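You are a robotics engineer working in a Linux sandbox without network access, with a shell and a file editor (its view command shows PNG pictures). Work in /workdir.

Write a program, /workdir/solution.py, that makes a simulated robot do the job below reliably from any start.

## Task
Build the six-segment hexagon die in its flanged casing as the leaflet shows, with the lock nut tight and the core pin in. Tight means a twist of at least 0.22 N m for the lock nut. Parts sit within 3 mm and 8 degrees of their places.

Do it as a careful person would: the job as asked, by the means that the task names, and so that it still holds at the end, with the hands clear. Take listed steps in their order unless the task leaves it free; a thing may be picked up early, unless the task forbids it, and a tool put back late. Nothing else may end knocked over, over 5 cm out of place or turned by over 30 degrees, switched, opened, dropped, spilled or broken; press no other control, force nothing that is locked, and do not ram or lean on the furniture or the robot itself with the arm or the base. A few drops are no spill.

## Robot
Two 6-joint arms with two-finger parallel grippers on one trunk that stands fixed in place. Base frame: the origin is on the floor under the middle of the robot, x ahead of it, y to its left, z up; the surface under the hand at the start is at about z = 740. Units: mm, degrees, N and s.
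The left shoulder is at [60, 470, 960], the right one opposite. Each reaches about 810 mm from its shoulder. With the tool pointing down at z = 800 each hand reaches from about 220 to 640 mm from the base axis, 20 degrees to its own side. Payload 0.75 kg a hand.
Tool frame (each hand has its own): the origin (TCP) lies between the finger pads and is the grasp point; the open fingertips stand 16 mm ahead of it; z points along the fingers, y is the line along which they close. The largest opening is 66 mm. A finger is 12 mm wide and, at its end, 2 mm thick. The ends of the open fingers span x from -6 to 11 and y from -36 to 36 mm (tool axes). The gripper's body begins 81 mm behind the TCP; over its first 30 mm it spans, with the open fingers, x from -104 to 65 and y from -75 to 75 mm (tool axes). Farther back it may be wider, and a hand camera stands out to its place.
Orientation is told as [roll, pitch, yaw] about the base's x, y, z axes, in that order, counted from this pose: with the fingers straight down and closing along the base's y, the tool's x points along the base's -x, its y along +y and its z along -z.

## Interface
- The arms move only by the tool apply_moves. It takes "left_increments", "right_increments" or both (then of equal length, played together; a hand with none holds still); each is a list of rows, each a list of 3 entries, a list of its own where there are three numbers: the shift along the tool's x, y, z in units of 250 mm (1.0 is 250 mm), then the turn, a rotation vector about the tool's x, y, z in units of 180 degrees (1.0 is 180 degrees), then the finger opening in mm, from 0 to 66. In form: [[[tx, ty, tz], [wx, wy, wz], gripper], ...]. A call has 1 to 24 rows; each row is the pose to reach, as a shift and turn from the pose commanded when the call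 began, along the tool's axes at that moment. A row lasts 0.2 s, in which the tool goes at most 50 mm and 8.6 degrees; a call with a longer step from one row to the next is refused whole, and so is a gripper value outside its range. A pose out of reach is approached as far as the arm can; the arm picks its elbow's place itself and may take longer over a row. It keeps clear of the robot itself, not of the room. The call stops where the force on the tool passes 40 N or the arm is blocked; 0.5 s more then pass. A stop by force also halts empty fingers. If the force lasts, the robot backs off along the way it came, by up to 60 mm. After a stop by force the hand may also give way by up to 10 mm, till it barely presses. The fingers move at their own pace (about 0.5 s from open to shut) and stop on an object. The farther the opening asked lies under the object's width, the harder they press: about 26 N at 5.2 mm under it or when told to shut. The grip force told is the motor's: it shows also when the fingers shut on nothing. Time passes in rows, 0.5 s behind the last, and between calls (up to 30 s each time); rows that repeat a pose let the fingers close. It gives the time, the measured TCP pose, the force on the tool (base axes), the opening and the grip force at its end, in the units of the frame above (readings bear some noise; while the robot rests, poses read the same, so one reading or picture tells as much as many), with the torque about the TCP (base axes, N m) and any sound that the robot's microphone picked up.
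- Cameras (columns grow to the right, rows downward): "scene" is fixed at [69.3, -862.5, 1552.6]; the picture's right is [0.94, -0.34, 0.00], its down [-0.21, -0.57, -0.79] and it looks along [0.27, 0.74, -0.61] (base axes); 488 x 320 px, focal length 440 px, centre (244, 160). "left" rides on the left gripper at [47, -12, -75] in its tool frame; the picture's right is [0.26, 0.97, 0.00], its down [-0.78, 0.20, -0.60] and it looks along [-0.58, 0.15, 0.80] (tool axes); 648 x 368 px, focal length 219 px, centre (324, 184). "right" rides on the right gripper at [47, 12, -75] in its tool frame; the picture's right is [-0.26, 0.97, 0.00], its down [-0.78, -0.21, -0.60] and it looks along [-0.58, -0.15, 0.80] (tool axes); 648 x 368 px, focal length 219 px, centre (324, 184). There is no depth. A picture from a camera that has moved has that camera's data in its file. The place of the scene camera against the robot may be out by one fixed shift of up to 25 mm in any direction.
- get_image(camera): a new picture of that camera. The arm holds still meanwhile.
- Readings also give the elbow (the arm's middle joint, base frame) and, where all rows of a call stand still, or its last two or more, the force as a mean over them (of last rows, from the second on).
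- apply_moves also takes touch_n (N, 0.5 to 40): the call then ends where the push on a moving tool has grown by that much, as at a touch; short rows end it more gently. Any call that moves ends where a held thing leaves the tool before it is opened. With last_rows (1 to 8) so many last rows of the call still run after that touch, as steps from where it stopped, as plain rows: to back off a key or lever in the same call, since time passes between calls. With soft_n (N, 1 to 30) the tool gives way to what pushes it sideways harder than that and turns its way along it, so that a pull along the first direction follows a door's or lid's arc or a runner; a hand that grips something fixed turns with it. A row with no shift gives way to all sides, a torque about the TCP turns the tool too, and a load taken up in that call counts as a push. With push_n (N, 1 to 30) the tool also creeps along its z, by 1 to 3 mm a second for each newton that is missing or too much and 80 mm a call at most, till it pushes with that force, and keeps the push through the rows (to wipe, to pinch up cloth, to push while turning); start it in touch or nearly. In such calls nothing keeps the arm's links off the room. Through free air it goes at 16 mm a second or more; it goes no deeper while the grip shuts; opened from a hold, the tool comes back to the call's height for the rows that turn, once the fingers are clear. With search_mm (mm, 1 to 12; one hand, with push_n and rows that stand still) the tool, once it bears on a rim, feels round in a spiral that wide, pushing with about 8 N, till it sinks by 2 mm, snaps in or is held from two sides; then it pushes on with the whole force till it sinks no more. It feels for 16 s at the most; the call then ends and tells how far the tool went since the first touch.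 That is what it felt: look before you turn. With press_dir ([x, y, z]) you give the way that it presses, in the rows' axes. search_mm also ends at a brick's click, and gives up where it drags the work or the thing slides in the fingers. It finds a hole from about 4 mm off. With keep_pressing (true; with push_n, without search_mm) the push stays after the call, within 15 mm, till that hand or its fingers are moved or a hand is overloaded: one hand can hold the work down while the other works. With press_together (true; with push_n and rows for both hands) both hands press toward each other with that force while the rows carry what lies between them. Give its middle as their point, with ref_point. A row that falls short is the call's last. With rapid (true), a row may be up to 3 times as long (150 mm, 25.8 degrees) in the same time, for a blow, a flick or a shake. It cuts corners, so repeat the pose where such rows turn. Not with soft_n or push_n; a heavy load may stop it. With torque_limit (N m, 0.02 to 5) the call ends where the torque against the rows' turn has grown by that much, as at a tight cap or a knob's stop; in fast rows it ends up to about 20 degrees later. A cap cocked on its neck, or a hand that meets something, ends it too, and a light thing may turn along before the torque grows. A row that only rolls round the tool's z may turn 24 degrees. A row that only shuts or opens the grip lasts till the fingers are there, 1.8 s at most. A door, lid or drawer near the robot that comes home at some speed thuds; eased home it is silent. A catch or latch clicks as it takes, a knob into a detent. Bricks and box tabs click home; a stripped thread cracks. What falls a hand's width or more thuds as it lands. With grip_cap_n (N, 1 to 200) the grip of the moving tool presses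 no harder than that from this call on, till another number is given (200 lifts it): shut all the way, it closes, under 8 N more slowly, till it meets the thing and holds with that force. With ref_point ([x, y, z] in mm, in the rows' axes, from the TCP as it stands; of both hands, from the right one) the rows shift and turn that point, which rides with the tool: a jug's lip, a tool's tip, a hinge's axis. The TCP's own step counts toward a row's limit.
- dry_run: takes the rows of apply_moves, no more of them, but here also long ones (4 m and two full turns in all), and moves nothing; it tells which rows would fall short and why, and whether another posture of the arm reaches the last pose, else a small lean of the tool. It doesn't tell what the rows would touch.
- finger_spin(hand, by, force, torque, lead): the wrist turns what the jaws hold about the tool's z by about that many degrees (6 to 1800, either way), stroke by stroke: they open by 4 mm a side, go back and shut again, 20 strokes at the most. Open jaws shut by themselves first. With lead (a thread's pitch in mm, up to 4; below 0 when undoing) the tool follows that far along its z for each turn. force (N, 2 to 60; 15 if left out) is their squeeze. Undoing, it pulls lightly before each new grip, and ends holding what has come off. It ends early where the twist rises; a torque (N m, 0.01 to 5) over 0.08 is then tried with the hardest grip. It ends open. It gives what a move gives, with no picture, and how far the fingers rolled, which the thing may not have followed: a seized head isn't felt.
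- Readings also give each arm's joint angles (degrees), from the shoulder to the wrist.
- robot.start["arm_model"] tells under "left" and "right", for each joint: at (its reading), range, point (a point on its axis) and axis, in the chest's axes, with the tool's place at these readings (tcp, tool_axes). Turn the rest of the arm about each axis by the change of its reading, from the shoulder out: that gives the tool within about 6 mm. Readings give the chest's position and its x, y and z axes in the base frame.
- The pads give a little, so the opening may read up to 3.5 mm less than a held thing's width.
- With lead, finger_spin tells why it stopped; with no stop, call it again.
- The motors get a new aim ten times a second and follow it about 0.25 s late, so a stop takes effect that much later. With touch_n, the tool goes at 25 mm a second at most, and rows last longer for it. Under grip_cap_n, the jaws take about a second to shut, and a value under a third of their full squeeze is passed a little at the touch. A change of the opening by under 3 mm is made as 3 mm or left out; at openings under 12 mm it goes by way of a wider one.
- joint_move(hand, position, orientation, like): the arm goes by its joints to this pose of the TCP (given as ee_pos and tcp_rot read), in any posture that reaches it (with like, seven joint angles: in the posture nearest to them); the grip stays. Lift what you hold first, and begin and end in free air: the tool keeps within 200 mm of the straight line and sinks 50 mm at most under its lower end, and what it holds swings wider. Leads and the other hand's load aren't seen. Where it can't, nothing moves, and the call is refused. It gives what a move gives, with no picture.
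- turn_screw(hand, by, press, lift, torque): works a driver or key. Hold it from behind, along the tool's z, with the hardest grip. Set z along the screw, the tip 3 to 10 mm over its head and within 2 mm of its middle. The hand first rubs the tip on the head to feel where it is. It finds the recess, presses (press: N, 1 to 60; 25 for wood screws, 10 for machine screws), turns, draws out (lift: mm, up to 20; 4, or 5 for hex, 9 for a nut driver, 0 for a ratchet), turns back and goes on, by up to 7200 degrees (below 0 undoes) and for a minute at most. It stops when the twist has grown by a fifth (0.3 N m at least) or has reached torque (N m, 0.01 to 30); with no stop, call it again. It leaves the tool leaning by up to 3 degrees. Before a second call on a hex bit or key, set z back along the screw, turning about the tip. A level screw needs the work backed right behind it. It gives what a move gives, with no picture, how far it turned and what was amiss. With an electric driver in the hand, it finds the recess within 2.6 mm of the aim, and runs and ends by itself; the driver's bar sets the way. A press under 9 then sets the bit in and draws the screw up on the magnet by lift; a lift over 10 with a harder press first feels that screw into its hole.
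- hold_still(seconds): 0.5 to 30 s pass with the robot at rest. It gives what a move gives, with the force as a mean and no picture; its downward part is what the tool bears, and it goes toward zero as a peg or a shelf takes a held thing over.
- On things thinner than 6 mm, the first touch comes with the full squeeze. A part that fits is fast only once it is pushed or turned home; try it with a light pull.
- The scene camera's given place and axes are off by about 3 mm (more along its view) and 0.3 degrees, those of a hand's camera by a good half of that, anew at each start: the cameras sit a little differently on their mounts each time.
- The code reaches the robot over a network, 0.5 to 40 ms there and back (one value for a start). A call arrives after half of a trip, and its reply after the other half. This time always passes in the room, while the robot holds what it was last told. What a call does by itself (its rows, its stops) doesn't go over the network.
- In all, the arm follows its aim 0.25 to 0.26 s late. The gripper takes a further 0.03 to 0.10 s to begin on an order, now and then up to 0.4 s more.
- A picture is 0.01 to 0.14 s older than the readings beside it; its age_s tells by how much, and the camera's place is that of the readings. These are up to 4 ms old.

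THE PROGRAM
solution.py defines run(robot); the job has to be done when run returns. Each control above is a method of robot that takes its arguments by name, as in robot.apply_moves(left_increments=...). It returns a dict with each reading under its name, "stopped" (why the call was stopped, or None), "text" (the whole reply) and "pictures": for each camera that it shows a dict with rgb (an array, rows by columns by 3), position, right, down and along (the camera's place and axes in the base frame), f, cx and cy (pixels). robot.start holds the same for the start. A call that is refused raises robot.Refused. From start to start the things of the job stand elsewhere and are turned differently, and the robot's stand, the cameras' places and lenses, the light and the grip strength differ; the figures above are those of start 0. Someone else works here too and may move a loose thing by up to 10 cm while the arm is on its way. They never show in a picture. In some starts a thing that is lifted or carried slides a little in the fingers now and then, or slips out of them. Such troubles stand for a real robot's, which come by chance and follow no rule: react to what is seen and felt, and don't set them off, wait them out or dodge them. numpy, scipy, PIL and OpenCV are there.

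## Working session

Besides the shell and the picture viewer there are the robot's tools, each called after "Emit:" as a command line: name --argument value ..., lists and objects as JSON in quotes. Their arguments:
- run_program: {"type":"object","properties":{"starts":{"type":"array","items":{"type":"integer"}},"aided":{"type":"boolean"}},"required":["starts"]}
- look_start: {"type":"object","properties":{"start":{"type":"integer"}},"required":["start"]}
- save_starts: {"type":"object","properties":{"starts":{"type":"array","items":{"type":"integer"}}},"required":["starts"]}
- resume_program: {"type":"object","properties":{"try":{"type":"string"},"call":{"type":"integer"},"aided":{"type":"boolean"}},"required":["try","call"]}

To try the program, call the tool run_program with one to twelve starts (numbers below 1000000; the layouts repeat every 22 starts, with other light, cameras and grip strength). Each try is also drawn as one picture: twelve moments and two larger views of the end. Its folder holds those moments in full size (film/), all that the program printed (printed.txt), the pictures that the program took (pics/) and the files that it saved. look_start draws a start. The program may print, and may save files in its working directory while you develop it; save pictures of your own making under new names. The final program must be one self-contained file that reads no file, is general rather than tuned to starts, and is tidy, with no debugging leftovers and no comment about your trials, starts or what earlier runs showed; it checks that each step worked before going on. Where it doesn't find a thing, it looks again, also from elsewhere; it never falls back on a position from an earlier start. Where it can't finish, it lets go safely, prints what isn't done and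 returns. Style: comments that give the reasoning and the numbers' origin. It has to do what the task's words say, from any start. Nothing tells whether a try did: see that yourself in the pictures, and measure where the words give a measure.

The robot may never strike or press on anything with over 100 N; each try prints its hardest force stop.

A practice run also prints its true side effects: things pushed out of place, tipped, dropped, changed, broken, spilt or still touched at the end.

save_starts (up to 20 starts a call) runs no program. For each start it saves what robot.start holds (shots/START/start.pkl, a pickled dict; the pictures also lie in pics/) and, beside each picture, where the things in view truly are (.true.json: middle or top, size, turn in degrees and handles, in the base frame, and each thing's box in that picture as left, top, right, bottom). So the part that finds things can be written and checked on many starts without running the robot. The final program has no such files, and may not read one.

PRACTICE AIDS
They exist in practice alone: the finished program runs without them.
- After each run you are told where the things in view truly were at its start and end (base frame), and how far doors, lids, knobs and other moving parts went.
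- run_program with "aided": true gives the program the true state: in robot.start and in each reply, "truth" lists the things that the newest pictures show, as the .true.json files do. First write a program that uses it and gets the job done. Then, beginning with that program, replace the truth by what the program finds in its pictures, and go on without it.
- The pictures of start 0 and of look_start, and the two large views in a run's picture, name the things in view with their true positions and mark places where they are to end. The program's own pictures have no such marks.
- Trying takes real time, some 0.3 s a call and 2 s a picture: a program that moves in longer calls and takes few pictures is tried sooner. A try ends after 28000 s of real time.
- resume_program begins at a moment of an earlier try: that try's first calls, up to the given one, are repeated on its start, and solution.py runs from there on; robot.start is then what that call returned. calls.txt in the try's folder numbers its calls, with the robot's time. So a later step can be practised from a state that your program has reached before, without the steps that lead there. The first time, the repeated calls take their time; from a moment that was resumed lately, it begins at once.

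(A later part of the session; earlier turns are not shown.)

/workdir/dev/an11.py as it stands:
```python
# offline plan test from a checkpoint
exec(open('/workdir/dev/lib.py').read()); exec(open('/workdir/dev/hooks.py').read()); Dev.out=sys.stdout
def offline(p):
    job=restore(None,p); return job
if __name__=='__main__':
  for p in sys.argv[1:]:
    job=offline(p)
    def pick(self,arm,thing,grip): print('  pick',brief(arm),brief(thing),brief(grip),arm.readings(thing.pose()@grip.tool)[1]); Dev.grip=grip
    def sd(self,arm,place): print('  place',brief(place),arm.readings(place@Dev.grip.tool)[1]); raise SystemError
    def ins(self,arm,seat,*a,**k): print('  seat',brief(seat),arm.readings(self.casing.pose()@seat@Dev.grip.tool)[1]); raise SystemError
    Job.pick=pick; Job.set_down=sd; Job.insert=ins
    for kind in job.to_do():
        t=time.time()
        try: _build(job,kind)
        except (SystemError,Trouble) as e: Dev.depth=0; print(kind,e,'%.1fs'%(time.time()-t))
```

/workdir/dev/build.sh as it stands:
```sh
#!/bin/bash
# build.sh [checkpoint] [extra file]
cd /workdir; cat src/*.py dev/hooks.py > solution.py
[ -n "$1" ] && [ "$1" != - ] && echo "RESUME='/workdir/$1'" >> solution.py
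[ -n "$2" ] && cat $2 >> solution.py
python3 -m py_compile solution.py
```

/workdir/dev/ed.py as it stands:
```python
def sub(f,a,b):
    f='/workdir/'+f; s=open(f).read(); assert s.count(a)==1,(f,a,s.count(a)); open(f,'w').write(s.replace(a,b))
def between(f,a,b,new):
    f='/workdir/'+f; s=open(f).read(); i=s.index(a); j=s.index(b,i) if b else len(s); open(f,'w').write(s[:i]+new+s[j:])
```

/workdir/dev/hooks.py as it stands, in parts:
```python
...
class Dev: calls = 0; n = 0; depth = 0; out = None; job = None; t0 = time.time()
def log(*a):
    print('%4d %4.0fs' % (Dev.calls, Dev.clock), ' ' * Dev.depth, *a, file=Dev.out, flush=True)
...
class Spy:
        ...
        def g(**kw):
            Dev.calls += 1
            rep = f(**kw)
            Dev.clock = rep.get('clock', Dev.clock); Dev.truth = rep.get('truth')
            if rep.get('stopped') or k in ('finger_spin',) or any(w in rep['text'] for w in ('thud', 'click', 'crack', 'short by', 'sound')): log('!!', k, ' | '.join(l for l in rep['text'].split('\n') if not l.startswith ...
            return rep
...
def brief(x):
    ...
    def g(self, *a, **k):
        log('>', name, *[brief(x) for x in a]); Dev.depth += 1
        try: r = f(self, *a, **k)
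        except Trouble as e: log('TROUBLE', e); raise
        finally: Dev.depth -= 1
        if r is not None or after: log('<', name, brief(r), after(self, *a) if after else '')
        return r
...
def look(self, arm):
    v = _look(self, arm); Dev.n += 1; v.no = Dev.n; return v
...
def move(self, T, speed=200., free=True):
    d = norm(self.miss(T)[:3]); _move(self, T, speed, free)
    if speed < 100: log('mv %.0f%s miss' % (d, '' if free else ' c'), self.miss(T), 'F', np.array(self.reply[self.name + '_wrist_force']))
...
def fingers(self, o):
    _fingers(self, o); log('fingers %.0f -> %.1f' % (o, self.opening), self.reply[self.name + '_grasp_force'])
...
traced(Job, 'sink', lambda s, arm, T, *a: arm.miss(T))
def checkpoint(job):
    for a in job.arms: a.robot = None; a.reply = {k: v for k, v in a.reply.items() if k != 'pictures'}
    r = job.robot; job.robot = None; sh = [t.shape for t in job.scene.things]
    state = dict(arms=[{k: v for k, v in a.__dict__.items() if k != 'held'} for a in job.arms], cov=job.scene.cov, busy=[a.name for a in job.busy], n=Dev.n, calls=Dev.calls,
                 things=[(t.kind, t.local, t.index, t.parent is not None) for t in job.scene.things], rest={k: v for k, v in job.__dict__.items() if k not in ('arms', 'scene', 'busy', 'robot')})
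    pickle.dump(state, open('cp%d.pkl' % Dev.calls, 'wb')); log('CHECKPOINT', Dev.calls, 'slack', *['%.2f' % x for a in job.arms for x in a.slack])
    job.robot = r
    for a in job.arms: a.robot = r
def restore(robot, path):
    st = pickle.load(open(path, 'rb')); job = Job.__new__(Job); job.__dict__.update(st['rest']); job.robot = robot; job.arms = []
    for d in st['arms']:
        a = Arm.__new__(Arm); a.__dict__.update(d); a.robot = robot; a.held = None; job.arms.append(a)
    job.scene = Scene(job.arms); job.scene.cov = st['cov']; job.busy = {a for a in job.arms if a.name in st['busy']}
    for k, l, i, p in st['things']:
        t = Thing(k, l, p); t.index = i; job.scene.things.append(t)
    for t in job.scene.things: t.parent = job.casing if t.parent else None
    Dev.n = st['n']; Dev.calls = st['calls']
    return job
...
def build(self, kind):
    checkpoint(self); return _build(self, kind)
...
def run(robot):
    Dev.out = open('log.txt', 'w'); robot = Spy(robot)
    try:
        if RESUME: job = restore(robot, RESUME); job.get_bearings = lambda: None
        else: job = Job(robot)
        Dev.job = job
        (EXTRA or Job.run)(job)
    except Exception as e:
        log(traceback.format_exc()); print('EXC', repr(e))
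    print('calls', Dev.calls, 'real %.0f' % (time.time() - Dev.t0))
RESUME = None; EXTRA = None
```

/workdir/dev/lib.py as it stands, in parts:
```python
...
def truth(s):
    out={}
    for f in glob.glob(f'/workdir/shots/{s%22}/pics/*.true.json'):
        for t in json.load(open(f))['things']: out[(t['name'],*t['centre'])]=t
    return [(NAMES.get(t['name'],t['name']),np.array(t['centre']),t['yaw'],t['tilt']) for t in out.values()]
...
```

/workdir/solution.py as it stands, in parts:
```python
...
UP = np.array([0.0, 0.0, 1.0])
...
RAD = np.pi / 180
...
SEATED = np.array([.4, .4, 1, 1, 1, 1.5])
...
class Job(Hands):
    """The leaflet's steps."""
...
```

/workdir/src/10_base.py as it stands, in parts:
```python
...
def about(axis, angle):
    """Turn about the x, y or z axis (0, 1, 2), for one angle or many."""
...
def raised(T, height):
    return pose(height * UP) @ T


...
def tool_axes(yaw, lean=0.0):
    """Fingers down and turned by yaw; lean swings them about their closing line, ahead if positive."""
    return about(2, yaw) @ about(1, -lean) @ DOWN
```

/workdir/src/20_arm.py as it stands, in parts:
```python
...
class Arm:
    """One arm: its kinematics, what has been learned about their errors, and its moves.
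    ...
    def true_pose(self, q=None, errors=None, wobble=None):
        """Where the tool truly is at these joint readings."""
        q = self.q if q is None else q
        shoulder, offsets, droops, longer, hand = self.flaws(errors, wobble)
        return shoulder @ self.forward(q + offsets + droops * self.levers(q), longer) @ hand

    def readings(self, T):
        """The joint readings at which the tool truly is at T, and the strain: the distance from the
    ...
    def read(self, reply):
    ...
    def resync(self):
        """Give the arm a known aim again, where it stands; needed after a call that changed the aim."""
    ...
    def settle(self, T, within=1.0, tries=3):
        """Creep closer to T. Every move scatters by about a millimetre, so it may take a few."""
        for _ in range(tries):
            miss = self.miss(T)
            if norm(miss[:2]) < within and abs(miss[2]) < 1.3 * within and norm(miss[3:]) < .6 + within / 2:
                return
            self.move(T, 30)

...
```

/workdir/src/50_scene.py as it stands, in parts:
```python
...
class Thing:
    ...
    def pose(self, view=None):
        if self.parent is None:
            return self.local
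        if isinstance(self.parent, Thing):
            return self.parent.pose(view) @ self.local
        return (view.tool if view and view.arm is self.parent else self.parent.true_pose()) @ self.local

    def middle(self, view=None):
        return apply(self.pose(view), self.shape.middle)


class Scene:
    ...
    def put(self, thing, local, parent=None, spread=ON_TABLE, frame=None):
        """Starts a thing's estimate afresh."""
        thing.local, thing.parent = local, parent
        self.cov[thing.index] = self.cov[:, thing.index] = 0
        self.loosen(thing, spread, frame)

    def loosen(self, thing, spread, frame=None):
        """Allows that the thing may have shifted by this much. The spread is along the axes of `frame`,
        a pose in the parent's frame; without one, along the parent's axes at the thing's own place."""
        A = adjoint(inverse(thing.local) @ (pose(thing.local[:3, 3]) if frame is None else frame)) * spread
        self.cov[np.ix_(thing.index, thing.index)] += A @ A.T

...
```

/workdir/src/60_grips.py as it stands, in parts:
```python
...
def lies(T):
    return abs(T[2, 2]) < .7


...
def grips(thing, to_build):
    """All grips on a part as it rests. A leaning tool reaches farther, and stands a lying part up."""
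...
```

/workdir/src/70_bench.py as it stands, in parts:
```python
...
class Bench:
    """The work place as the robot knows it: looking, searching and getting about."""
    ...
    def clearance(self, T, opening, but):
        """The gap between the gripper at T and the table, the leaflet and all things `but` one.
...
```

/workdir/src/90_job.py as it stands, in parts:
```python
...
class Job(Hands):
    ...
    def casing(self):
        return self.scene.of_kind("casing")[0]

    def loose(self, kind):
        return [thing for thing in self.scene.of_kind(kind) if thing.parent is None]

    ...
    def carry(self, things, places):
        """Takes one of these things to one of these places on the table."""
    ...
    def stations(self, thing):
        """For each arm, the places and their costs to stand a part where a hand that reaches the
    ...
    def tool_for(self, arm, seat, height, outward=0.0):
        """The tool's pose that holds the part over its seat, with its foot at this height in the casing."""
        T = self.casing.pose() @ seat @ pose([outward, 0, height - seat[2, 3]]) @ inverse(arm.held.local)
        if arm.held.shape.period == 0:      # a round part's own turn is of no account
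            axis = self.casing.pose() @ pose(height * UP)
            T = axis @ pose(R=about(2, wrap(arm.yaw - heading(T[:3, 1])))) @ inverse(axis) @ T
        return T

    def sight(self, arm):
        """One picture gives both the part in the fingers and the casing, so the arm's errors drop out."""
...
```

```bash
cd /workdir && sed -i 's/    return abs(T\[2, 2\]) < .7/    return bool(abs(T[2, 2]) < .7)/' src/60_grips.py && python3 dev/an11.py runs/014_start18/cp274.pkl runs/014_start0/cp230.pkl runs/014_start11/cp335.pkl 2>&1 | grep -v '> ' | cut -c1-170
```

```text
        [  0.0,   1.0,   0.0, 136.0],
        [  0.0,   0.0,   1.0, 740.0],
        [  0.0,   0.0,   0.0,   1.0]],

       [[  0.9,  -0.3,   0.0, 480.0],
        [  0.3,   0.9,   0.0, 136.0],
        [  0.0,   0.0,   1.0, 740.0],
        [  0.0,   0.0,   0.0,   1.0]],

       [[  0.8,  -0.6,   0.0, 480.0],
        [  0.6,   0.8,   0.0, 136.0],
        [  0.0,   0.0,   1.0, 740.0],
        [  0.0,   0.0,   0.0,   1.0]],

       ...,

       [[  0.5,   0.9,   0.0, 432.0],
        [ -0.9,   0.5,   0.0, 136.0],
        [  0.0,   0.0,   1.0, 740.0],
        [  0.0,   0.0,   0.0,   1.0]],

       [[  0.8,   0.6,   0.0, 432.0],
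        [ -0.6,   0.8,   0.0, 136.0],
        [  0.0,   0.0,   1.0, 740.0],
        [  0.0,   0.0,   0.0,   1.0]],

       [[  0.9,   0.3,   0.0, 432.0],
        [ -0.3,   0.9,   0.0, 136.0],
        [  0.0,   0.0,   1.0, 740.0],
        [  0.0,   0.0,   0.0,   1.0]]], shape=(180, 4, 4)), array([ 0.4,  0.4,  0.4,  0.4,  0.4,  0.4,  0.4,  0.4,  0.4,  0.4,  0.4,  0.4,  0.4,  0.4,  0.4,  0.4,  0.4,  
        0.4,  0.4,  0.4,  0.4,  0.5,  0.5,  0.5,  0.5,  0.5,  0.5,  0.5,  0.5,  0.5,  0.5,  0.5,  0.5,  0.5,  0.5,  0.5,  0.5,  0.5,  0.5,  0.5,  0.5,  0.5,  0.5,  0.5,  
        0.5,  0.5,  0.5,  0.5,  0.5,  0.5,  0.5,  0.5,  0.5,  0.5,  0.5,  0.5,  0.5,  0.5,  0.5,  0.5,  0.5,  0.5,  0.5,  0.5,  0.5,  0.5,  0.5,  0.5,  0.5,  0.5,  0.5,  
        0.5,  0.5,  0.5,  0.5,  0.5,  0.5,  0.5,  0.5,  0.5,  0.5,  0.5,  0.5,  0.5,  0.5,  0.5,  0.5,  0.5,  0.5,  0.5,  0.5,  0.5,  0.5,  0.5,  0.5,  0.5,  0.5,  0.5,  
        0.5,  0.5,  0.5,  0.5,  0.5,  0.5,  0.5,  0.5,  0.5,  0.5,  0.5,  0.5,  0.5,  0.5,  0.5,  0.5,  0.5,  0.5,  0.5,  0.5,  0.5,  0.5,  0.5,  0.5,  0.5,  0.5,  0.5,  
        0.5,  0.5,  0.5,  0.5,  0.5,  0.5,  0.5,  0.5,  0.5,  0.5,  0.5,  0.5,  0.5,  0.5,  0.5,  0.5,  0.5,  0.5,  0.5,  0.5])), <__main__.Arm object at 0x7ff69e3bfd90>:
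        [  0.0,   1.0,   0.0,   4.0],
        [  0.0,   0.0,   1.0, 740.0],
        [  0.0,   0.0,   0.0,   1.0]],

       [[  0.9,  -0.3,   0.0, 324.0],
        [  0.3,   0.9,   0.0,   4.0],
        [  0.0,   0.0,   1.0, 740.0],
        [  0.0,   0.0,   0.0,   1.0]],

       [[  0.8,  -0.6,   0.0, 324.0],
        [  0.6,   0.8,   0.0,   4.0],
        [  0.0,   0.0,   1.0, 740.0],
        [  0.0,   0.0,   0.0,   1.0]],

       ...,

       [[  0.5,   0.9,   0.0, 324.0],
        [ -0.9,   0.5,   0.0,  52.0],
        [  0.0,   0.0,   1.0, 740.0],
        [  0.0,   0.0,   0.0,   1.0]],

       [[  0.8,   0.6,   0.0, 324.0],
        [ -0.6,   0.8,   0.0,  52.0],
        [  0.0,   0.0,   1.0, 740.0],
        [  0.0,   0.0,   0.0,   1.0]],

       [[  0.9,   0.3,   0.0, 324.0],
        [ -0.3,   0.9,   0.0,  52.0],
        [  0.0,   0.0,   1.0, 740.0],
        [  0.0,   0.0,   0.0,   1.0]]], shape=(180, 4, 4)), array([ 0.8,  0.8,  0.8,  0.8,  0.8,  0.8,  0.8,  0.8,  0.8,  0.8,  0.8,  0.8,  0.8,  0.8,  0.8,  0.8,  0.8,  
        0.9,  0.9,  0.9,  0.9,  0.9,  0.9,  0.9,  0.9,  0.9,  0.9,  0.9,  0.9,  0.9,  0.9,  0.9,  0.9,  0.9,  0.9,  0.9,  0.9,  0.9,  0.9,  1.1,  1.1,  1.1,  1.1,  1.1,  
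        1.1,  1.1,  1.1,  1.1,  1.1,  1.1,  1.1,  1.1,  1.2,  1.2,  1.2,  1.2,  1.2,  1.2,  1.2,  1.2,  1.2,  1.2,  1.2,  1.2,  1.2,  1.2,  1.2,  1.2,  1.2,  1.2,  1.2,  
        1.2,  1.2,  1.2,  1.2,  1.2,  1.2,  1.2,  1.2,  1.2,  1.2,  1.2,  1.2,  1.6,  1.6,  1.6,  1.6,  1.6,  1.6,  1.6,  1.6,  1.6,  1.6,  1.6,  1.6,  1.6,  1.6,  1.6,  
        1.6,  1.6,  1.6,  1.6,  1.6,  1.6,  1.6,  1.6,  1.6,  1.6,  1.6,  1.6,  1.6,  1.6,  1.6,  1.6,  1.6,  1.6,  1.6,  1.6,  1.6,  1.6,  1.6,  1.6,  1.6,  1.6,  1.6,  
        1.6,  1.6,  1.7,  1.7,  1.7,  1.7,  1.7,  1.7,  1.7,  1.7,  1.7,  1.7,  1.7,  1.7,  1.7,  1.7,  1.7,  1.7,  1.7,  1.7]))}
  pick left ring@[ 566.2   44.8  747.9] grip(lean 30 w 49) 563.5752109471019
  place [ 480.0  136.0  740.0] y20 445.0945380879039
ring  0.1s
        [  0.0,   1.0,   0.0,  40.0],
        [  0.0,   0.0,   1.0, 740.0],
        [  0.0,   0.0,   0.0,   1.0]],

       [[  0.9,  -0.3,   0.0, 384.0],
        [  0.3,   0.9,   0.0,  40.0],
        [  0.0,   0.0,   1.0, 740.0],
        [  0.0,   0.0,   0.0,   1.0]],

       [[  0.8,  -0.6,   0.0, 384.0],
        [  0.6,   0.8,   0.0,  40.0],
        [  0.0,   0.0,   1.0, 740.0],
        [  0.0,   0.0,   0.0,   1.0]],

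       ...,

       [[  0.5,   0.9,   0.0, 336.0],
        [ -0.9,   0.5,   0.0,  40.0],
        [  0.0,   0.0,   1.0, 740.0],
        [  0.0,   0.0,   0.0,   1.0]],

       [[  0.8,   0.6,   0.0, 336.0],
        [ -0.6,   0.8,   0.0,  40.0],
        [  0.0,   0.0,   1.0, 740.0],
        [  0.0,   0.0,   0.0,   1.0]],

       [[  0.9,   0.3,   0.0, 336.0],
        [ -0.3,   0.9,   0.0,  40.0],
        [  0.0,   0.0,   1.0, 740.0],
        [  0.0,   0.0,   0.0,   1.0]]], shape=(180, 4, 4)), array([ 0.2,  0.2,  0.2,  0.2,  0.2,  0.2,  0.2,  0.2,  0.2,  0.2,  0.2,  0.2,  0.2,  0.2,  0.2,  0.2,  0.2,  
        0.3,  0.3,  0.3,  0.3,  0.3,  0.3,  0.3,  0.3,  0.3,  0.3,  0.3,  0.3,  0.3,  0.3,  0.3,  0.3,  0.3,  0.3,  0.3,  0.3,  0.3,  0.3,  0.3,  0.3,  0.3,  0.3,  0.3,  
        0.3,  0.3,  0.3,  0.3,  0.3,  0.3,  0.3,  0.3,  0.3,  0.3,  0.3,  0.3,  0.3,  0.3,  0.3,  0.3,  0.3,  0.3,  0.3,  0.3,  0.3,  0.3,  0.3,  0.3,  0.3,  0.3,  0.3,  
        0.3,  0.3,  0.3,  0.3,  0.3,  0.3,  0.3,  0.3,  0.3,  0.3,  0.3,  0.3,  0.3,  0.3,  0.3,  0.3,  0.3,  0.3,  0.3,  0.3,  0.3,  0.3,  0.3,  0.3,  0.3,  0.3,  0.3,  
        0.3,  0.3,  0.3,  0.3,  0.3,  0.3,  0.3,  0.3,  0.3,  0.3,  0.3,  0.3,  0.3,  0.3,  0.3,  0.3,  0.4,  0.4,  0.4,  0.4,  0.4,  0.4,  0.4,  0.4,  0.4,  0.4,  0.4,  
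        0.4,  0.4,  0.4,  0.4,  0.4,  0.4,  0.4,  0.4,  0.4,  0.4,  0.4,  0.4,  0.4,  0.4,  0.4,  0.4,  0.4,  0.4,  0.4,  0.4])), <__main__.Arm object at 0x7ff69e3bfd90>:
        [  0.0,   1.0,   0.0,   4.0],
        [  0.0,   0.0,   1.0, 740.0],
        [  0.0,   0.0,   0.0,   1.0]],

       [[  0.9,  -0.3,   0.0, 324.0],
        [  0.3,   0.9,   0.0,   4.0],
        [  0.0,   0.0,   1.0, 740.0],
        [  0.0,   0.0,   0.0,   1.0]],

       [[  0.8,  -0.6,   0.0, 324.0],
        [  0.6,   0.8,   0.0,   4.0],
        [  0.0,   0.0,   1.0, 740.0],
        [  0.0,   0.0,   0.0,   1.0]],

       ...,

       [[  0.5,   0.9,   0.0, 372.0],
        [ -0.9,   0.5,   0.0,  28.0],
        [  0.0,   0.0,   1.0, 740.0],
        [  0.0,   0.0,   0.0,   1.0]],

       [[  0.8,   0.6,   0.0, 372.0],
        [ -0.6,   0.8,   0.0,  28.0],
        [  0.0,   0.0,   1.0, 740.0],
        [  0.0,   0.0,   0.0,   1.0]],

       [[  0.9,   0.3,   0.0, 372.0],
        [ -0.3,   0.9,   0.0,  28.0],
        [  0.0,   0.0,   1.0, 740.0],
        [  0.0,   0.0,   0.0,   1.0]]], shape=(180, 4, 4)), array([ 0.4,  0.4,  0.4,  0.4,  0.4,  0.4,  0.4,  0.4,  0.4,  0.4,  0.4,  0.4,  0.4,  0.4,  0.4,  0.4,  0.4,  
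        0.5,  0.5,  0.5,  0.5,  0.5,  0.5,  0.5,  0.5,  0.5,  0.5,  0.5,  0.5,  0.5,  0.5,  0.5,  0.5,  0.5,  0.5,  0.5,  0.5,  0.5,  0.5,  0.7,  0.7,  0.7,  0.7,  0.7,  
        0.7,  0.7,  0.7,  0.7,  0.7,  0.7,  0.7,  0.7,  0.7,  0.7,  0.7,  0.7,  0.7,  0.7,  0.7,  0.7,  0.7,  0.7,  0.7,  0.7,  0.7,  0.7,  0.7,  0.7,  0.7,  0.7,  0.8,  
        0.8,  0.8,  0.8,  0.8,  0.8,  0.8,  0.8,  0.8,  0.8,  0.8,  0.8,  0.8,  1.1,  1.1,  1.1,  1.1,  1.1,  1.1,  1.1,  1.1,  1.1,  1.1,  1.1,  1.1,  1.1,  1.1,  1.1,  
        1.2,  1.2,  1.2,  1.2,  1.2,  1.2,  1.2,  1.2,  1.2,  1.2,  1.2,  1.2,  1.2,  1.2,  1.2,  1.2,  1.2,  1.2,  1.2,  1.2,  1.2,  1.2,  1.2,  1.2,  1.2,  1.2,  1.2,  
        1.2,  1.2,  1.2,  1.2,  1.2,  1.2,  1.2,  1.2,  1.2,  1.2,  1.2,  1.2,  1.2,  1.2,  1.2,  1.2,  1.2,  1.2,  1.2,  1.2]))}
  pick left nut@[436.8  -8.4 755.2] grip(lean 15 w 58) 557.6133861257136
  place [ 384.0   40.0  740.0] y0 488.42034666563814
nut  0.2s
        [  0.0,   1.0,   0.0,  -8.0],
        [  0.0,   0.0,   1.0, 740.0],
        [  0.0,   0.0,   0.0,   1.0]],

       [[  0.9,  -0.3,   0.0, 300.0],
        [  0.3,   0.9,   0.0,  -8.0],
        [  0.0,   0.0,   1.0, 740.0],
        [  0.0,   0.0,   0.0,   1.0]],

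       [[  0.8,  -0.6,   0.0, 300.0],
        [  0.6,   0.8,   0.0,  -8.0],
        [  0.0,   0.0,   1.0, 740.0],
        [  0.0,   0.0,   0.0,   1.0]],

       ...,

       [[  0.5,   0.9,   0.0, 324.0],
        [ -0.9,   0.5,   0.0,  76.0],
        [  0.0,   0.0,   1.0, 740.0],
        [  0.0,   0.0,   0.0,   1.0]],

       [[  0.8,   0.6,   0.0, 324.0],
        [ -0.6,   0.8,   0.0,  76.0],
        [  0.0,   0.0,   1.0, 740.0],
        [  0.0,   0.0,   0.0,   1.0]],

       [[  0.9,   0.3,   0.0, 324.0],
        [ -0.3,   0.9,   0.0,  76.0],
        [  0.0,   0.0,   1.0, 740.0],
        [  0.0,   0.0,   0.0,   1.0]]], shape=(180, 4, 4)), array([ 0.9,  0.9,  0.9,  0.9,  0.9,  0.9,  0.9,  0.9,  0.9,  0.9,  0.9,  0.9,  0.9,  0.9,  0.9,  0.9,  0.9,  
        1.0,  1.0,  1.0,  1.0,  1.0,  1.0,  1.0,  1.0,  1.0,  1.0,  1.0,  1.0,  1.0,  1.0,  1.0,  1.0,  1.0,  1.0,  1.0,  1.0,  1.0,  1.0,  1.0,  1.0,  1.0,  1.0,  1.0,  
        1.0,  1.0,  1.0,  1.0,  1.0,  1.0,  1.0,  1.0,  1.1,  1.1,  1.1,  1.1,  1.1,  1.1,  1.1,  1.1,  1.1,  1.1,  1.1,  1.1,  1.1,  1.1,  1.1,  1.1,  1.1,  1.1,  1.1,  
        1.1,  1.1,  1.1,  1.1,  1.1,  1.1,  1.1,  1.1,  1.1,  1.1,  1.1,  1.1,  1.1,  1.1,  1.1,  1.1,  1.1,  1.1,  1.1,  1.1,  1.1,  1.1,  1.1,  1.1,  1.1,  1.1,  1.1,  
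        1.1,  1.1,  1.1,  1.1,  1.1,  1.1,  1.1,  1.1,  1.1,  1.1,  1.1,  1.1,  1.1,  1.1,  1.1,  1.1,  1.2,  1.2,  1.2,  1.2,  1.2,  1.2,  1.2,  1.2,  1.2,  1.2,  1.2,  
        1.2,  1.2,  1.2,  1.2,  1.2,  1.2,  1.2,  1.2,  1.2,  1.2,  1.2,  1.2,  1.2,  1.2,  1.2,  1.2,  1.2,  1.2,  1.2,  1.2])), <__main__.Arm object at 0x7ff69e3bfd90>:
        [  0.0,   1.0,   0.0,  -8.0],
        [  0.0,   0.0,   1.0, 740.0],
        [  0.0,   0.0,   0.0,   1.0]],

       [[  0.9,  -0.3,   0.0, 300.0],
        [  0.3,   0.9,   0.0,  -8.0],
        [  0.0,   0.0,   1.0, 740.0],
        [  0.0,   0.0,   0.0,   1.0]],

       [[  0.8,  -0.6,   0.0, 300.0],
        [  0.6,   0.8,   0.0,  -8.0],
        [  0.0,   0.0,   1.0, 740.0],
        [  0.0,   0.0,   0.0,   1.0]],

       ...,

       [[  0.5,   0.9,   0.0, 348.0],
        [ -0.9,   0.5,   0.0,  40.0],
        [  0.0,   0.0,   1.0, 740.0],
        [  0.0,   0.0,   0.0,   1.0]],

       [[  0.8,   0.6,   0.0, 348.0],
        [ -0.6,   0.8,   0.0,  40.0],
        [  0.0,   0.0,   1.0, 740.0],
        [  0.0,   0.0,   0.0,   1.0]],

       [[  0.9,   0.3,   0.0, 348.0],
        [ -0.3,   0.9,   0.0,  40.0],
        [  0.0,   0.0,   1.0, 740.0],
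        [  0.0,   0.0,   0.0,   1.0]]], shape=(180, 4, 4)), array([ 0.9,  0.9,  0.9,  0.9,  0.9,  0.9,  0.9,  0.9,  0.9,  0.9,  0.9,  0.9,  0.9,  0.9,  0.9,  0.9,  0.9,  
        1.0,  1.0,  1.0,  1.0,  1.0,  1.0,  1.0,  1.0,  1.0,  1.0,  1.0,  1.0,  1.0,  1.0,  1.0,  1.0,  1.0,  1.0,  1.0,  1.0,  1.0,  1.0,  1.4,  1.4,  1.4,  1.4,  1.4,  
        1.4,  1.4,  1.4,  1.4,  1.4,  1.4,  1.4,  1.4,  1.4,  1.4,  1.4,  1.4,  1.4,  1.4,  1.4,  1.4,  1.4,  1.4,  1.4,  1.4,  1.4,  1.4,  1.4,  1.4,  1.4,  1.4,  1.5,  
        1.5,  1.5,  1.5,  1.5,  1.5,  1.5,  1.5,  1.5,  1.5,  1.5,  1.5,  1.5,  1.6,  1.6,  1.6,  1.6,  1.6,  1.6,  1.6,  1.6,  1.6,  1.6,  1.6,  1.6,  1.6,  1.6,  1.6,  
        1.7,  1.7,  1.7,  1.7,  1.7,  1.7,  1.7,  1.7,  1.7,  1.7,  1.7,  1.7,  1.7,  1.7,  1.7,  1.7,  2.0,  2.0,  2.0,  2.0,  2.0,  2.0,  2.0,  2.0,  2.0,  2.0,  2.0,  
        2.0,  2.0,  2.0,  2.0,  2.0,  2.0,  2.0,  2.0,  2.0,  2.0,  2.0,  2.0,  2.0,  2.0,  2.0,  2.0,  2.0,  2.0,  2.0,  2.0]))}
 274    0s    TROUBLE no way to take hold of the pin
 274    0s   TROUBLE no way to take hold of the pin
pin no way to take hold of the pin 0.0s
        [  0.0,   1.0,   0.0,  -8.0],
        [  0.0,   0.0,   1.0, 740.0],
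        [  0.0,   0.0,   0.0,   1.0]],

       [[  0.9,  -0.3,   0.0, 336.0],
        [  0.3,   0.9,   0.0,  -8.0],
        [  0.0,   0.0,   1.0, 740.0],
        [  0.0,   0.0,   0.0,   1.0]],

       [[  0.8,  -0.6,   0.0, 336.0],
        [  0.6,   0.8,   0.0,  -8.0],
        [  0.0,   0.0,   1.0, 740.0],
        [  0.0,   0.0,   0.0,   1.0]],

       ...,

       [[  0.5,   0.9,   0.0, 264.0],
        [ -0.9,   0.5,   0.0,  -8.0],
        [  0.0,   0.0,   1.0, 740.0],
        [  0.0,   0.0,   0.0,   1.0]],

       [[  0.8,   0.6,   0.0, 264.0],
        [ -0.6,   0.8,   0.0,  -8.0],
        [  0.0,   0.0,   1.0, 740.0],
        [  0.0,   0.0,   0.0,   1.0]],

       [[  0.9,   0.3,   0.0, 264.0],
        [ -0.3,   0.9,   0.0,  -8.0],
        [  0.0,   0.0,   1.0, 740.0],
        [  0.0,   0.0,   0.0,   1.0]]], shape=(180, 4, 4)), array([ 0.8,  0.8,  0.8,  0.8,  0.8,  0.8,  0.8,  0.8,  0.8,  0.8,  0.8,  0.8,  0.8,  0.8,  0.8,  0.8,  0.8,  
        0.8,  0.8,  0.8,  0.8,  0.8,  0.8,  0.8,  0.8,  0.8,  0.8,  0.8,  0.8,  0.8,  0.8,  0.8,  0.8,  0.8,  0.8,  0.8,  0.8,  0.8,  0.8,  0.9,  0.9,  0.9,  0.9,  0.9,  
        0.9,  0.9,  0.9,  0.9,  0.9,  0.9,  0.9,  0.9,  0.9,  0.9,  0.9,  0.9,  0.9,  0.9,  0.9,  0.9,  0.9,  0.9,  0.9,  0.9,  0.9,  0.9,  0.9,  0.9,  0.9,  0.9,  1.0,  
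        1.0,  1.0,  1.0,  1.0,  1.0,  1.0,  1.0,  1.0,  1.0,  1.0,  1.0,  1.0,  1.2,  1.2,  1.2,  1.2,  1.2,  1.2,  1.2,  1.2,  1.2,  1.2,  1.2,  1.2,  1.2,  1.2,  1.2,  
        1.4,  1.4,  1.4,  1.4,  1.4,  1.4,  1.4,  1.4,  1.4,  1.4,  1.4,  1.4,  1.4,  1.4,  1.4,  1.4,  1.6,  1.6,  1.6,  1.6,  1.6,  1.6,  1.6,  1.6,  1.6,  1.6,  1.6,  
        1.6,  1.6,  1.7,  1.7,  1.7,  1.7,  1.7,  1.7,  1.7,  1.7,  1.7,  1.7,  1.7,  1.7,  1.7,  1.7,  1.7,  1.7,  1.7,  1.7])), <__main__.Arm object at 0x7ff69ded2780>:
        [   0.0,    1.0,    0.0, -140.0],
        [   0.0,    0.0,    1.0,  740.0],
        [   0.0,    0.0,    0.0,    1.0]],

       [[   0.9,   -0.3,    0.0,  456.0],
        [   0.3,    0.9,    0.0, -140.0],
        [   0.0,    0.0,    1.0,  740.0],
        [   0.0,    0.0,    0.0,    1.0]],

       [[   0.8,   -0.6,    0.0,  456.0],
        [   0.6,    0.8,    0.0, -140.0],
        [   0.0,    0.0,    1.0,  740.0],
        [   0.0,    0.0,    0.0,    1.0]],

       ...,

       [[   0.5,    0.9,    0.0,  324.0],
        [  -0.9,    0.5,    0.0,  -32.0],
        [   0.0,    0.0,    1.0,  740.0],
        [   0.0,    0.0,    0.0,    1.0]],

       [[   0.8,    0.6,    0.0,  324.0],
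        [  -0.6,    0.8,    0.0,  -32.0],
        [   0.0,    0.0,    1.0,  740.0],
        [   0.0,    0.0,    0.0,    1.0]],

       [[   0.9,    0.3,    0.0,  324.0],
        [  -0.3,    0.9,    0.0,  -32.0],
        [   0.0,    0.0,    1.0,  740.0],
        [   0.0,    0.0,    0.0,    1.0]]], shape=(180, 4, 4)), array([ 0.3,  0.3,  0.3,  0.3,  0.3,  0.3,  0.3,  0.3,  0.3,  0.3,  0.3,  0.3,  0.3,  0.3,  0.3,  0.3,  0.
        0.3,  0.3,  0.3,  0.3,  0.4,  0.4,  0.4,  0.4,  0.4,  0.4,  0.4,  0.4,  0.4,  0.4,  0.4,  0.4,  0.4,  0.4,  0.4,  0.4,  0.4,  0.4,  0.4,  0.4,  0.4,  0.4,  0.4,  
        0.4,  0.4,  0.4,  0.4,  0.4,  0.4,  0.4,  0.4,  0.5,  0.5,  0.5,  0.5,  0.5,  0.5,  0.5,  0.5,  0.5,  0.5,  0.5,  0.5,  0.5,  0.5,  0.5,  0.5,  0.5,  0.5,  0.6,  
        0.6,  0.6,  0.6,  0.6,  0.6,  0.6,  0.6,  0.6,  0.6,  0.6,  0.6,  0.6,  0.7,  0.7,  0.7,  0.7,  0.7,  0.7,  0.7,  0.7,  0.7,  0.7,  0.7,  0.7,  0.7,  0.7,  0.7,  
        0.7,  0.7,  0.7,  0.7,  0.7,  0.7,  0.7,  0.7,  0.7,  0.7,  0.7,  0.7,  0.7,  0.7,  0.7,  0.7,  0.8,  0.8,  0.8,  0.8,  0.8,  0.8,  0.8,  0.8,  0.8,  0.8,  0.8,  
        0.8,  0.8,  0.8,  0.8,  0.8,  0.8,  0.8,  0.8,  0.8,  0.8,  0.8,  0.8,  0.8,  0.8,  0.8,  0.8,  0.8,  0.8,  0.8,  0.8]))}
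  pick left segment@[ 510.5  278.4  754.0] grip(lean 0 w 12) 488.7208108512696
  place [336.0  -8.0 740.0] y80 554.8390555391422
segment  0.2s
        [  0.0,   1.0,   0.0,  16.0],
        [  0.0,   0.0,   1.0, 740.0],
        [  0.0,   0.0,   0.0,   1.0]],

       [[  0.9,  -0.3,   0.0, 288.0],
        [  0.3,   0.9,   0.0,  16.0],
        [  0.0,   0.0,   1.0, 740.0],
        [  0.0,   0.0,   0.0,   1.0]],

       [[  0.8,  -0.6,   0.0, 288.0],
        [  0.6,   0.8,   0.0,  16.0],
        [  0.0,   0.0,   1.0, 740.0],
        [  0.0,   0.0,   0.0,   1.0]],

       ...,

       [[  0.5,   0.9,   0.0, 264.0],
        [ -0.9,   0.5,   0.0,   4.0],
        [  0.0,   0.0,   1.0, 740.0],
        [  0.0,   0.0,   0.0,   1.0]],

       [[  0.8,   0.6,   0.0, 264.0],
        [ -0.6,   0.8,   0.0,   4.0],
        [  0.0,   0.0,   1.0, 740.0],
        [  0.0,   0.0,   0.0,   1.0]],

       [[  0.9,   0.3,   0.0, 264.0],
        [ -0.3,   0.9,   0.0,   4.0],
        [  0.0,   0.0,   1.0, 740.0],
        [  0.0,   0.0,   0.0,   1.0]]], shape=(180, 4, 4)), array([ 0.7,  0.7,  0.7,  0.7,  0.7,  0.7,  0.7,  0.7,  0.7,  0.7,  0.7,  0.7,  0.7,  0.7,  0.7,  0.7,  0.7,  
        0.7,  0.7,  0.7,  0.7,  0.7,  0.7,  0.7,  0.7,  0.7,  0.7,  0.7,  0.7,  0.7,  0.7,  0.7,  0.7,  0.7,  0.7,  0.7,  0.7,  0.7,  0.7,  0.8,  0.8,  0.8,  0.8,  0.8,  
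        0.8,  0.8,  0.8,  0.8,  0.8,  0.8,  0.8,  0.8,  0.8,  0.8,  0.8,  0.8,  0.8,  0.8,  0.8,  0.8,  0.8,  0.8,  0.8,  0.8,  0.8,  0.8,  0.8,  0.8,  0.8,  0.8,  1.3,  
        1.3,  1.3,  1.3,  1.3,  1.3,  1.3,  1.3,  1.3,  1.3,  1.3,  1.3,  1.3,  1.3,  1.3,  1.3,  1.3,  1.3,  1.3,  1.3,  1.3,  1.3,  1.3,  1.3,  1.3,  1.3,  1.3,  1.3,  
        1.4,  1.4,  1.4,  1.4,  1.4,  1.4,  1.4,  1.4,  1.4,  1.4,  1.4,  1.4,  1.4,  1.4,  1.4,  1.4,  1.4,  1.4,  1.4,  1.4,  1.4,  1.4,  1.4,  1.4,  1.4,  1.4,  1.4,  
        1.4,  1.4,  1.5,  1.5,  1.5,  1.5,  1.5,  1.5,  1.5,  1.5,  1.5,  1.5,  1.5,  1.5,  1.5,  1.5,  1.5,  1.5,  1.5,  1.5])), <__main__.Arm object at 0x7ff69ded2780>:
        [   0.0,    1.0,    0.0,   16.0],
        [   0.0,    0.0,    1.0,  740.0],
        [   0.0,    0.0,    0.0,    1.0]],

       [[   0.9,   -0.3,    0.0,  288.0],
        [   0.3,    0.9,    0.0,   16.0],
        [   0.0,    0.0,    1.0,  740.0],
        [   0.0,    0.0,    0.0,    1.0]],

       [[   0.8,   -0.6,    0.0,  288.0],
        [   0.6,    0.8,    0.0,   16.0],
        [   0.0,    0.0,    1.0,  740.0],
        [   0.0,    0.0,    0.0,    1.0]],

       ...,

       [[   0.5,    0.9,    0.0,  432.0],
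        [  -0.9,    0.5,    0.0, -116.0],
        [   0.0,    0.0,    1.0,  740.0],
        [   0.0,    0.0,    0.0,    1.0]],

       [[   0.8,    0.6,    0.0,  432.0],
        [  -0.6,    0.8,    0.0, -116.0],
        [   0.0,    0.0,    1.0,  740.0],
        [   0.0,    0.0,    0.0,    1.0]],

       [[   0.9,    0.3,    0.0,  432.0],
        [  -0.3,    0.9,    0.0, -116.0],
        [   0.0,    0.0,    1.0,  740.0],
        [   0.0,    0.0,    0.0,    1.0]]], shape=(180, 4, 4)), array([ 0.7,  0.7,  0.7,  0.7,  0.7,  0.7,  0.7,  0.7,  0.7,  0.7,  0.7,  0.7,  0.7,  0.7,  0.7,  0.7,  0.
        0.7,  0.7,  0.7,  0.7,  0.7,  0.7,  0.7,  0.7,  0.7,  0.7,  0.7,  0.7,  0.7,  0.7,  0.7,  0.7,  0.7,  0.7,  0.7,  0.7,  0.7,  0.7,  0.8,  0.8,  0.8,  0.8,  0.8,  
        0.8,  0.8,  0.8,  0.8,  0.8,  0.8,  0.8,  0.8,  0.8,  0.8,  0.8,  0.8,  0.8,  0.8,  0.8,  0.8,  0.8,  0.8,  0.8,  0.8,  0.8,  0.8,  0.8,  0.8,  0.8,  0.8,  0.8,  
        0.8,  0.8,  0.8,  0.8,  0.8,  0.8,  0.8,  0.8,  0.8,  0.8,  0.8,  0.8,  0.8,  0.8,  0.8,  0.8,  0.8,  0.8,  0.8,  0.8,  0.8,  0.8,  0.8,  0.8,  0.8,  0.8,  0.8,  
        1.0,  1.0,  1.0,  1.0,  1.0,  1.0,  1.0,  1.0,  1.0,  1.0,  1.0,  1.0,  1.0,  1.0,  1.0,  1.0,  1.0,  1.0,  1.0,  1.0,  1.0,  1.0,  1.0,  1.0,  1.0,  1.0,  1.0,  
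        1.0,  1.0,  1.1,  1.1,  1.1,  1.1,  1.1,  1.1,  1.1,  1.1,  1.1,  1.1,  1.1,  1.1,  1.1,  1.1,  1.1,  1.1,  1.1,  1.1]))}
  pick left ring@[ 389.9  196.1  748.0] grip(lean 0 w 49) 430.79894223184766
  place [ 288.0   16.0  740.0] y0 512.0925127825875
ring  0.2s
  pick right nut@[ 416.1 -216.8  755.0] grip(lean 0 w 58) 445.5562453338725
  seat [ 0.0 -0.0 38.0] y-120 442.2093786466361
nut  0.0s
  pick right pin@[ 546.1 -137.0  778.9] grip(lean 10 w 12) 564.5870104830781
  seat [ 0.0 -0.0  8.0] y-120 413.93877035373174
pin  0.0s
  pick right ring@[ 267.2 -155.7  748.0] grip(lean 10 w 49) 352.25537631214326
  seat [  0.0   0.0  34.0] y-120 585.0207469346334
ring  0.0s
        [  0.0,   1.0,   0.0,  -8.0],
        [  0.0,   0.0,   1.0, 740.0],
        [  0.0,   0.0,   0.0,   1.0]],

       [[  0.9,  -0.3,   0.0, 300.0],
        [  0.3,   0.9,   0.0,  -8.0],
        [  0.0,   0.0,   1.0, 740.0],
        [  0.0,   0.0,   0.0,   1.0]],

       [[  0.8,  -0.6,   0.0, 300.0],
        [  0.6,   0.8,   0.0,  -8.0],
        [  0.0,   0.0,   1.0, 740.0],
        [  0.0,   0.0,   0.0,   1.0]],

       ...,

       [[  0.5,   0.9,   0.0, 468.0],
        [ -0.9,   0.5,   0.0, 160.0],
        [  0.0,   0.0,   1.0, 740.0],
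        [  0.0,   0.0,   0.0,   1.0]],

       [[  0.8,   0.6,   0.0, 468.0],
        [ -0.6,   0.8,   0.0, 160.0],
        [  0.0,   0.0,   1.0, 740.0],
        [  0.0,   0.0,   0.0,   1.0]],

       [[  0.9,   0.3,   0.0, 468.0],
        [ -0.3,   0.9,   0.0, 160.0],
        [  0.0,   0.0,   1.0, 740.0],
        [  0.0,   0.0,   0.0,   1.0]]], shape=(180, 4, 4)), array([ 0.7,  0.7,  0.7,  0.7,  0.7,  0.7,  0.7,  0.7,  0.7,  0.7,  0.7,  0.7,  0.7,  0.7,  0.7,  0.7,  0.7,  
        1.0,  1.0,  1.0,  1.0,  1.0,  1.0,  1.0,  1.0,  1.0,  1.0,  1.0,  1.0,  1.0,  1.0,  1.0,  1.0,  1.0,  1.0,  1.0,  1.0,  1.0,  1.0,  1.1,  1.1,  1.1,  1.1,  1.1,  
        1.1,  1.1,  1.1,  1.1,  1.1,  1.1,  1.1,  1.1,  1.1,  1.1,  1.1,  1.1,  1.1,  1.1,  1.1,  1.1,  1.1,  1.1,  1.1,  1.1,  1.1,  1.1,  1.1,  1.1,  1.1,  1.1,  1.1,  
        1.1,  1.1,  1.1,  1.1,  1.1,  1.1,  1.1,  1.1,  1.1,  1.1,  1.1,  1.1,  1.1,  1.1,  1.1,  1.1,  1.1,  1.1,  1.1,  1.1,  1.1,  1.1,  1.1,  1.1,  1.1,  1.1,  1.1,  
        1.1,  1.1,  1.1,  1.1,  1.1,  1.1,  1.1,  1.1,  1.1,  1.1,  1.1,  1.1,  1.1,  1.1,  1.1,  1.1,  1.1,  1.1,  1.1,  1.1,  1.1,  1.1,  1.1,  1.1,  1.1,  1.1,  1.1,  
        1.1,  1.1,  1.1,  1.1,  1.1,  1.1,  1.1,  1.1,  1.1,  1.1,  1.1,  1.1,  1.1,  1.1,  1.1,  1.1,  1.1,  1.1,  1.1,  1.1])), <__main__.Arm object at 0x7ff69e3d71d0>:
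        [  0.0,   1.0,   0.0,  -8.0],
        [  0.0,   0.0,   1.0, 740.0],
        [  0.0,   0.0,   0.0,   1.0]],

       [[  0.9,  -0.3,   0.0, 300.0],
        [  0.3,   0.9,   0.0,  -8.0],
        [  0.0,   0.0,   1.0, 740.0],
        [  0.0,   0.0,   0.0,   1.0]],

       [[  0.8,  -0.6,   0.0, 300.0],
        [  0.6,   0.8,   0.0,  -8.0],
        [  0.0,   0.0,   1.0, 740.0],
        [  0.0,   0.0,   0.0,   1.0]],

       ...,

       [[  0.5,   0.9,   0.0, 276.0],
        [ -0.9,   0.5,   0.0, -44.0],
        [  0.0,   0.0,   1.0, 740.0],
        [  0.0,   0.0,   0.0,   1.0]],

       [[  0.8,   0.6,   0.0, 276.0],
        [ -0.6,   0.8,   0.0, -44.0],
        [  0.0,   0.0,   1.0, 740.0],
        [  0.0,   0.0,   0.0,   1.0]],

       [[  0.9,   0.3,   0.0, 276.0],
        [ -0.3,   0.9,   0.0, -44.0],
        [  0.0,   0.0,   1.0, 740.0],
        [  0.0,   0.0,   0.0,   1.0]]], shape=(180, 4, 4)), array([ 0.7,  0.7,  0.7,  0.7,  0.7,  0.7,  0.7,  0.7,  0.7,  0.7,  0.7,  0.7,  0.7,  0.7,  0.7,  0.7,  0.7,  
        1.0,  1.0,  1.0,  1.0,  1.2,  1.2,  1.2,  1.2,  1.2,  1.2,  1.2,  1.2,  1.2,  1.2,  1.2,  1.2,  1.2,  1.2,  1.2,  1.2,  1.2,  1.2,  1.6,  1.6,  1.6,  1.6,  1.6,  
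        1.6,  1.6,  1.6,  1.6,  1.6,  1.6,  1.6,  1.6,  1.8,  1.8,  1.8,  1.8,  1.8,  1.8,  1.8,  1.8,  1.8,  1.8,  1.8,  1.8,  1.8,  1.8,  1.8,  1.8,  1.8,  1.8,  1.8,  
        1.8,  1.8,  1.8,  1.8,  1.8,  1.8,  1.8,  1.8,  1.8,  1.8,  1.8,  1.8,  2.0,  2.0,  2.0,  2.0,  2.0,  2.0,  2.0,  2.0,  2.0,  2.0,  2.0,  2.0,  2.0,  2.0,  2.0,  
        2.1,  2.1,  2.1,  2.1,  2.1,  2.1,  2.1,  2.1,  2.1,  2.1,  2.1,  2.1,  2.1,  2.1,  2.1,  2.1,  2.3,  2.3,  2.3,  2.3,  2.3,  2.3,  2.3,  2.3,  2.3,  2.3,  2.3,  
        2.3,  2.3,  2.4,  2.4,  2.4,  2.4,  2.4,  2.4,  2.4,  2.4,  2.4,  2.4,  2.4,  2.4,  2.4,  2.4,  2.4,  2.4,  2.4,  2.4]))}
  pick right nut@[ 414.2 -175.6  755.0] grip(lean 0 w 58) 467.8381069096932
  place [300.0  -8.0 740.0] y0 526.0383952625895
nut  0.2s
  pick right pin@[ 514.5 -133.2  779.0] grip(lean 15 w 12) 524.0386027495455
  seat [-0.0  0.0  8.0] y-120 568.5744090167982
pin  0.0s
```

```bash
cd /workdir && sed -i 's/    if callable(x): return .*/    if callable(x) or isinstance(x, dict): return ""/' dev/hooks.py
cat > /tmp/t.py <<'E'
import sys; sys.argv=['x']; exec(open('/workdir/dev/an11.py').read())
job=offline('runs/014_start18/cp274.pkl'); pin=job.loose('pin')[0]; arm=job.arms[0]; print(pin.middle(), arm.errors[:9])
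G=grips(pin,True); T=pin.pose()@np.array([g.tool for g in G]); q,s=arm.readings(T)
for i in np.argsort(s)[:5]: print(G[i].lean,s[i],q[i],arm.readings(raised(T[i],35))[1],job.clearance(T[i],28,pin))
E
python3 /tmp/t.py | head
```

```text
[ 290.6 -280.2  744.9] [-0.3  0.7 -0.1  0.7 -1.0 -1.2 -9.4  6.8  0.9]
-55 inf [-81.5  81.2  11.6  30.9  84.4 -82.5] inf -22.914918310624216
-50 inf [-82.6  82.0  11.6  36.0  84.0 -84.5] inf -26.626779168690746
-45 inf [-83.7  82.8  11.6  41.2  83.7 -86.6] inf -30.601763113165134
-40 inf [-84.7  83.8  11.6  46.3  83.7 -88.6] inf -34.80961811606869
-35 inf [-85.6  84.8  11.6  51.4  83.8 -90.7] inf -44.56423629446749
```

```bash
cd /workdir && python3 - <<'E'
exec(open('dev/ed.py').read())
f='dev/hooks.py'
sub(f,"if RESUME: job = restore(robot, RESUME);","if RESUME: job = restore(robot, min(RESUME.split(','), key=lambda p: abs(max(a['reply']['clock'] for a in pickle.load(open('/workdir/' + p, 'rb'))['arms']) - robot.start['clock'])));")
sub(f,"st = pickle.load(open(path, 'rb'));","st = pickle.load(open(os.path.join('/workdir', path), 'rb'));")
sub('dev/build.sh',"RESUME='/workdir/$1'","RESUME='$1'")
sub(f,"def checkpoint(job):",'''_survey = Bench.survey
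def survey(self, shift=0):
    views = _survey(self, shift)
    if self.mat is None:
        pickle.dump((self.robot.start, [(v.arm.name, '', dict(rgb=v.rgb, f=v.f, cx=v.centre[0] + .5, cy=v.centre[1] + .5), v.q, v.opening) for v in views]), open('survey.pkl', 'wb'))
    return views
Bench.survey = survey
def tr(name):
    t = Dev.truth['things'] if isinstance(Dev.truth, dict) else Dev.truth
    return [(*map(int, u['centre']), int(u['yaw']), u['tilt']) for u in t or [] if u['name'].endswith(name)]
def checkpoint(job):''')
E
cat > dev/x2.py <<'E'
def state(self, arm, tag):
    r = arm.reply; T = arm.true_pose()
    log(tag, 'F', np.array(r[arm.name + '_wrist_force']), 'M', r[arm.name + '_torque'], 'roll %.1f' % arm.q[5], 'at', T[:3, 3] - self.casing.pose()[:3, 3], 'tilt', T[:2, 2] / RAD, 'open', arm.opening)
def rolls(self, arm, step, n, **k):
    rep = self.robot.apply_moves(**{arm.name + '_increments': [[[0, 0, 0], [0, 0, min(i + 1, n) * step / 180], float(arm.grip)] for i in range(n + 2)]}, **k); arm.read(rep)
    log('TEXT', ' | '.join(l for l in rep['text'].split('\n') if not l.startswith(('left', 'right', 'chest', 'clock')))[:400]); return rep
def screw(self, arm, seat):
    state(self, arm, 'start'); log(arm.errors[16:22])
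    arm.move(self.tool_for(arm, seat, 30), 15, free=False); state(self, arm, 'down')
    nut = arm.held; self.scene.put(nut, pose(32 * UP), self.casing, SEATED); arm.held = None
    tight = False
    for i in range(9):
        if not tight:
            rep = rolls(self, arm, 12, int((115 - arm.q[5]) / 12), push_n=8, torque_limit=.15); state(self, arm, 'stroke')
            tight = bool(rep['stopped'])
        else:
            for j in range(7):
                rolls(self, arm, 2, 2, push_n=25, keep_pressing=True); state(self, arm, 'step'); self.look(arm); log(tr('lock nut'), tr('casing'))
            tight = 2
        rep = self.robot.apply_moves(**{arm.name + '_increments': [[[0, 0, 0], [0, 0, 0], 66.]] * 4}); arm.read(rep); arm.grip = 66; state(self, arm, 'opened')
        arm.resync(); state(self, arm, 'synced')
        self.scene.loosen(self.casing, [2, 2, 0, 0, 0, 4]); self.scene.loosen(nut, [0, 0, 1.5, 0, 0, 0]); self.sight(arm); log(tr('lock nut'), tr('casing'), 'est', nut.local[2, 3], brief(self.casing.pose()))
        if tight == 2: break
        T = pose(self.casing.pose()[:3, 3] + (nut.local[2, 3] + 29) * UP, tool_axes(0)); T = T @ pose(R=about(2, (-30 if tight else -115) - arm.readings(T)[0][5]))
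        arm.move(T, 60); arm.settle(T, 1, 3); arm.fingers(0); state(self, arm, 'closed')
    raise SystemError('end')
Job.screw = screw
def EXTRA(job):
    lying = [t for t in job.loose('segment') if lies(t.pose())]
    if lying:
        log(brief(lying[0].pose()), lying[0].pose()[:3, :3].ravel())
        job.carry(lying, job.stations(lying[0])); log(tr('segment'))
    else: job.run()
E
dev/build.sh runs/014_start18/cp274.pkl,runs/014_start0/cp230.pkl dev/x2.py
```

```text
(no output)
```

Emit:
resume_program --try "014_start18" --call 274 --aided true

```text
start 18: the program ran to its end; ended at 438 s after 0 calls; force stops 0; side effects: none; picture: runs/015_start18/film.png
truly, at the start (base frame, mm): flanged casing middle [382.0, 262.0, 757.0], turned 47.0 degrees; hex ejector middle [557.0, 120.0, 759.0], turned -24.0 degrees; carbide segment middle [444.0, 181.0, 754.0], turned -68.0 degrees; carbide segment middle [278.0, -25.0, 754.0], turned 65.0 degrees; carbide segment middle [333.0, -35.0, 754.0], turned 124.0 degrees; carbide segment middle [361.0, 100.0, 754.0], turned 107.0 degrees; carbide segment middle [326.0, 178.0, 754.0], turned -174.0 degrees; carbide segment middle [377.0, 57.0, 754.0], turned -98.0 degrees; clamp ring middle [562.0, 48.0, 748.0], turned -80.0 degrees; core pin middle [400.0, -155.0, 779.0], turned -78.0 degrees; lock nut middle [436.0, -6.0, 755.0], turned 176.0 degrees; pin block middle [395.0, -134.0, 753.0], turned -78.0 degrees; blue piercing punch middle [510.0, 421.0, 779.0], turned -90.0 degrees; yellow hexagon punch middle [510.0, 465.0, 778.0], turned -90.0 degrees; keeper disc middle [390.0, 475.0, 748.0], turned -75.0 degrees; punch stand middle [510.0, 465.0, 752.0], turned -90.0 degrees
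truly, at the end (base frame, mm): flanged casing middle [382.0, 262.0, 757.0], turned 47.0 degrees; hex ejector middle [382.0, 261.0, 767.0], turned -13.0 degrees; carbide segment middle [385.0, 249.0, 776.0], turned -73.0 degrees; carbide segment middle [378.0, 274.0, 776.0], turned 107.0 degrees; carbide segment middle [391.0, 271.0, 776.0], turned 48.0 degrees; carbide segment middle [394.0, 258.0, 776.0], turned -12.0 degrees; carbide segment middle [373.0, 253.0, 776.0], turned -133.0 degrees; carbide segment middle [369.0, 264.0, 776.0], turned 167.0 degrees; clamp ring middle [562.0, 48.0, 748.0], turned -80.0 degrees; core pin middle [400.0, -155.0, 779.0], turned -78.0 degrees; lock nut middle [436.0, -6.0, 755.0], turned 176.0 degrees; blue piercing punch middle [510.0, 421.0, 779.0], turned -90.0 degrees; keeper disc middle [390.0, 475.0, 748.0], turned -75.0 degrees; yellow hexagon punch middle [510.0, 465.0, 778.0], turned -90.0 degrees; punch stand middle [510.0, 465.0, 752.0], turned -90.0 degrees; thumb nut middle [285.0, 500.0, 748.0], turned -90.0 degrees
EXC AttributeError("Can't get local object 'run.<locals>.<lambda>'")
calls 274 real 472
```

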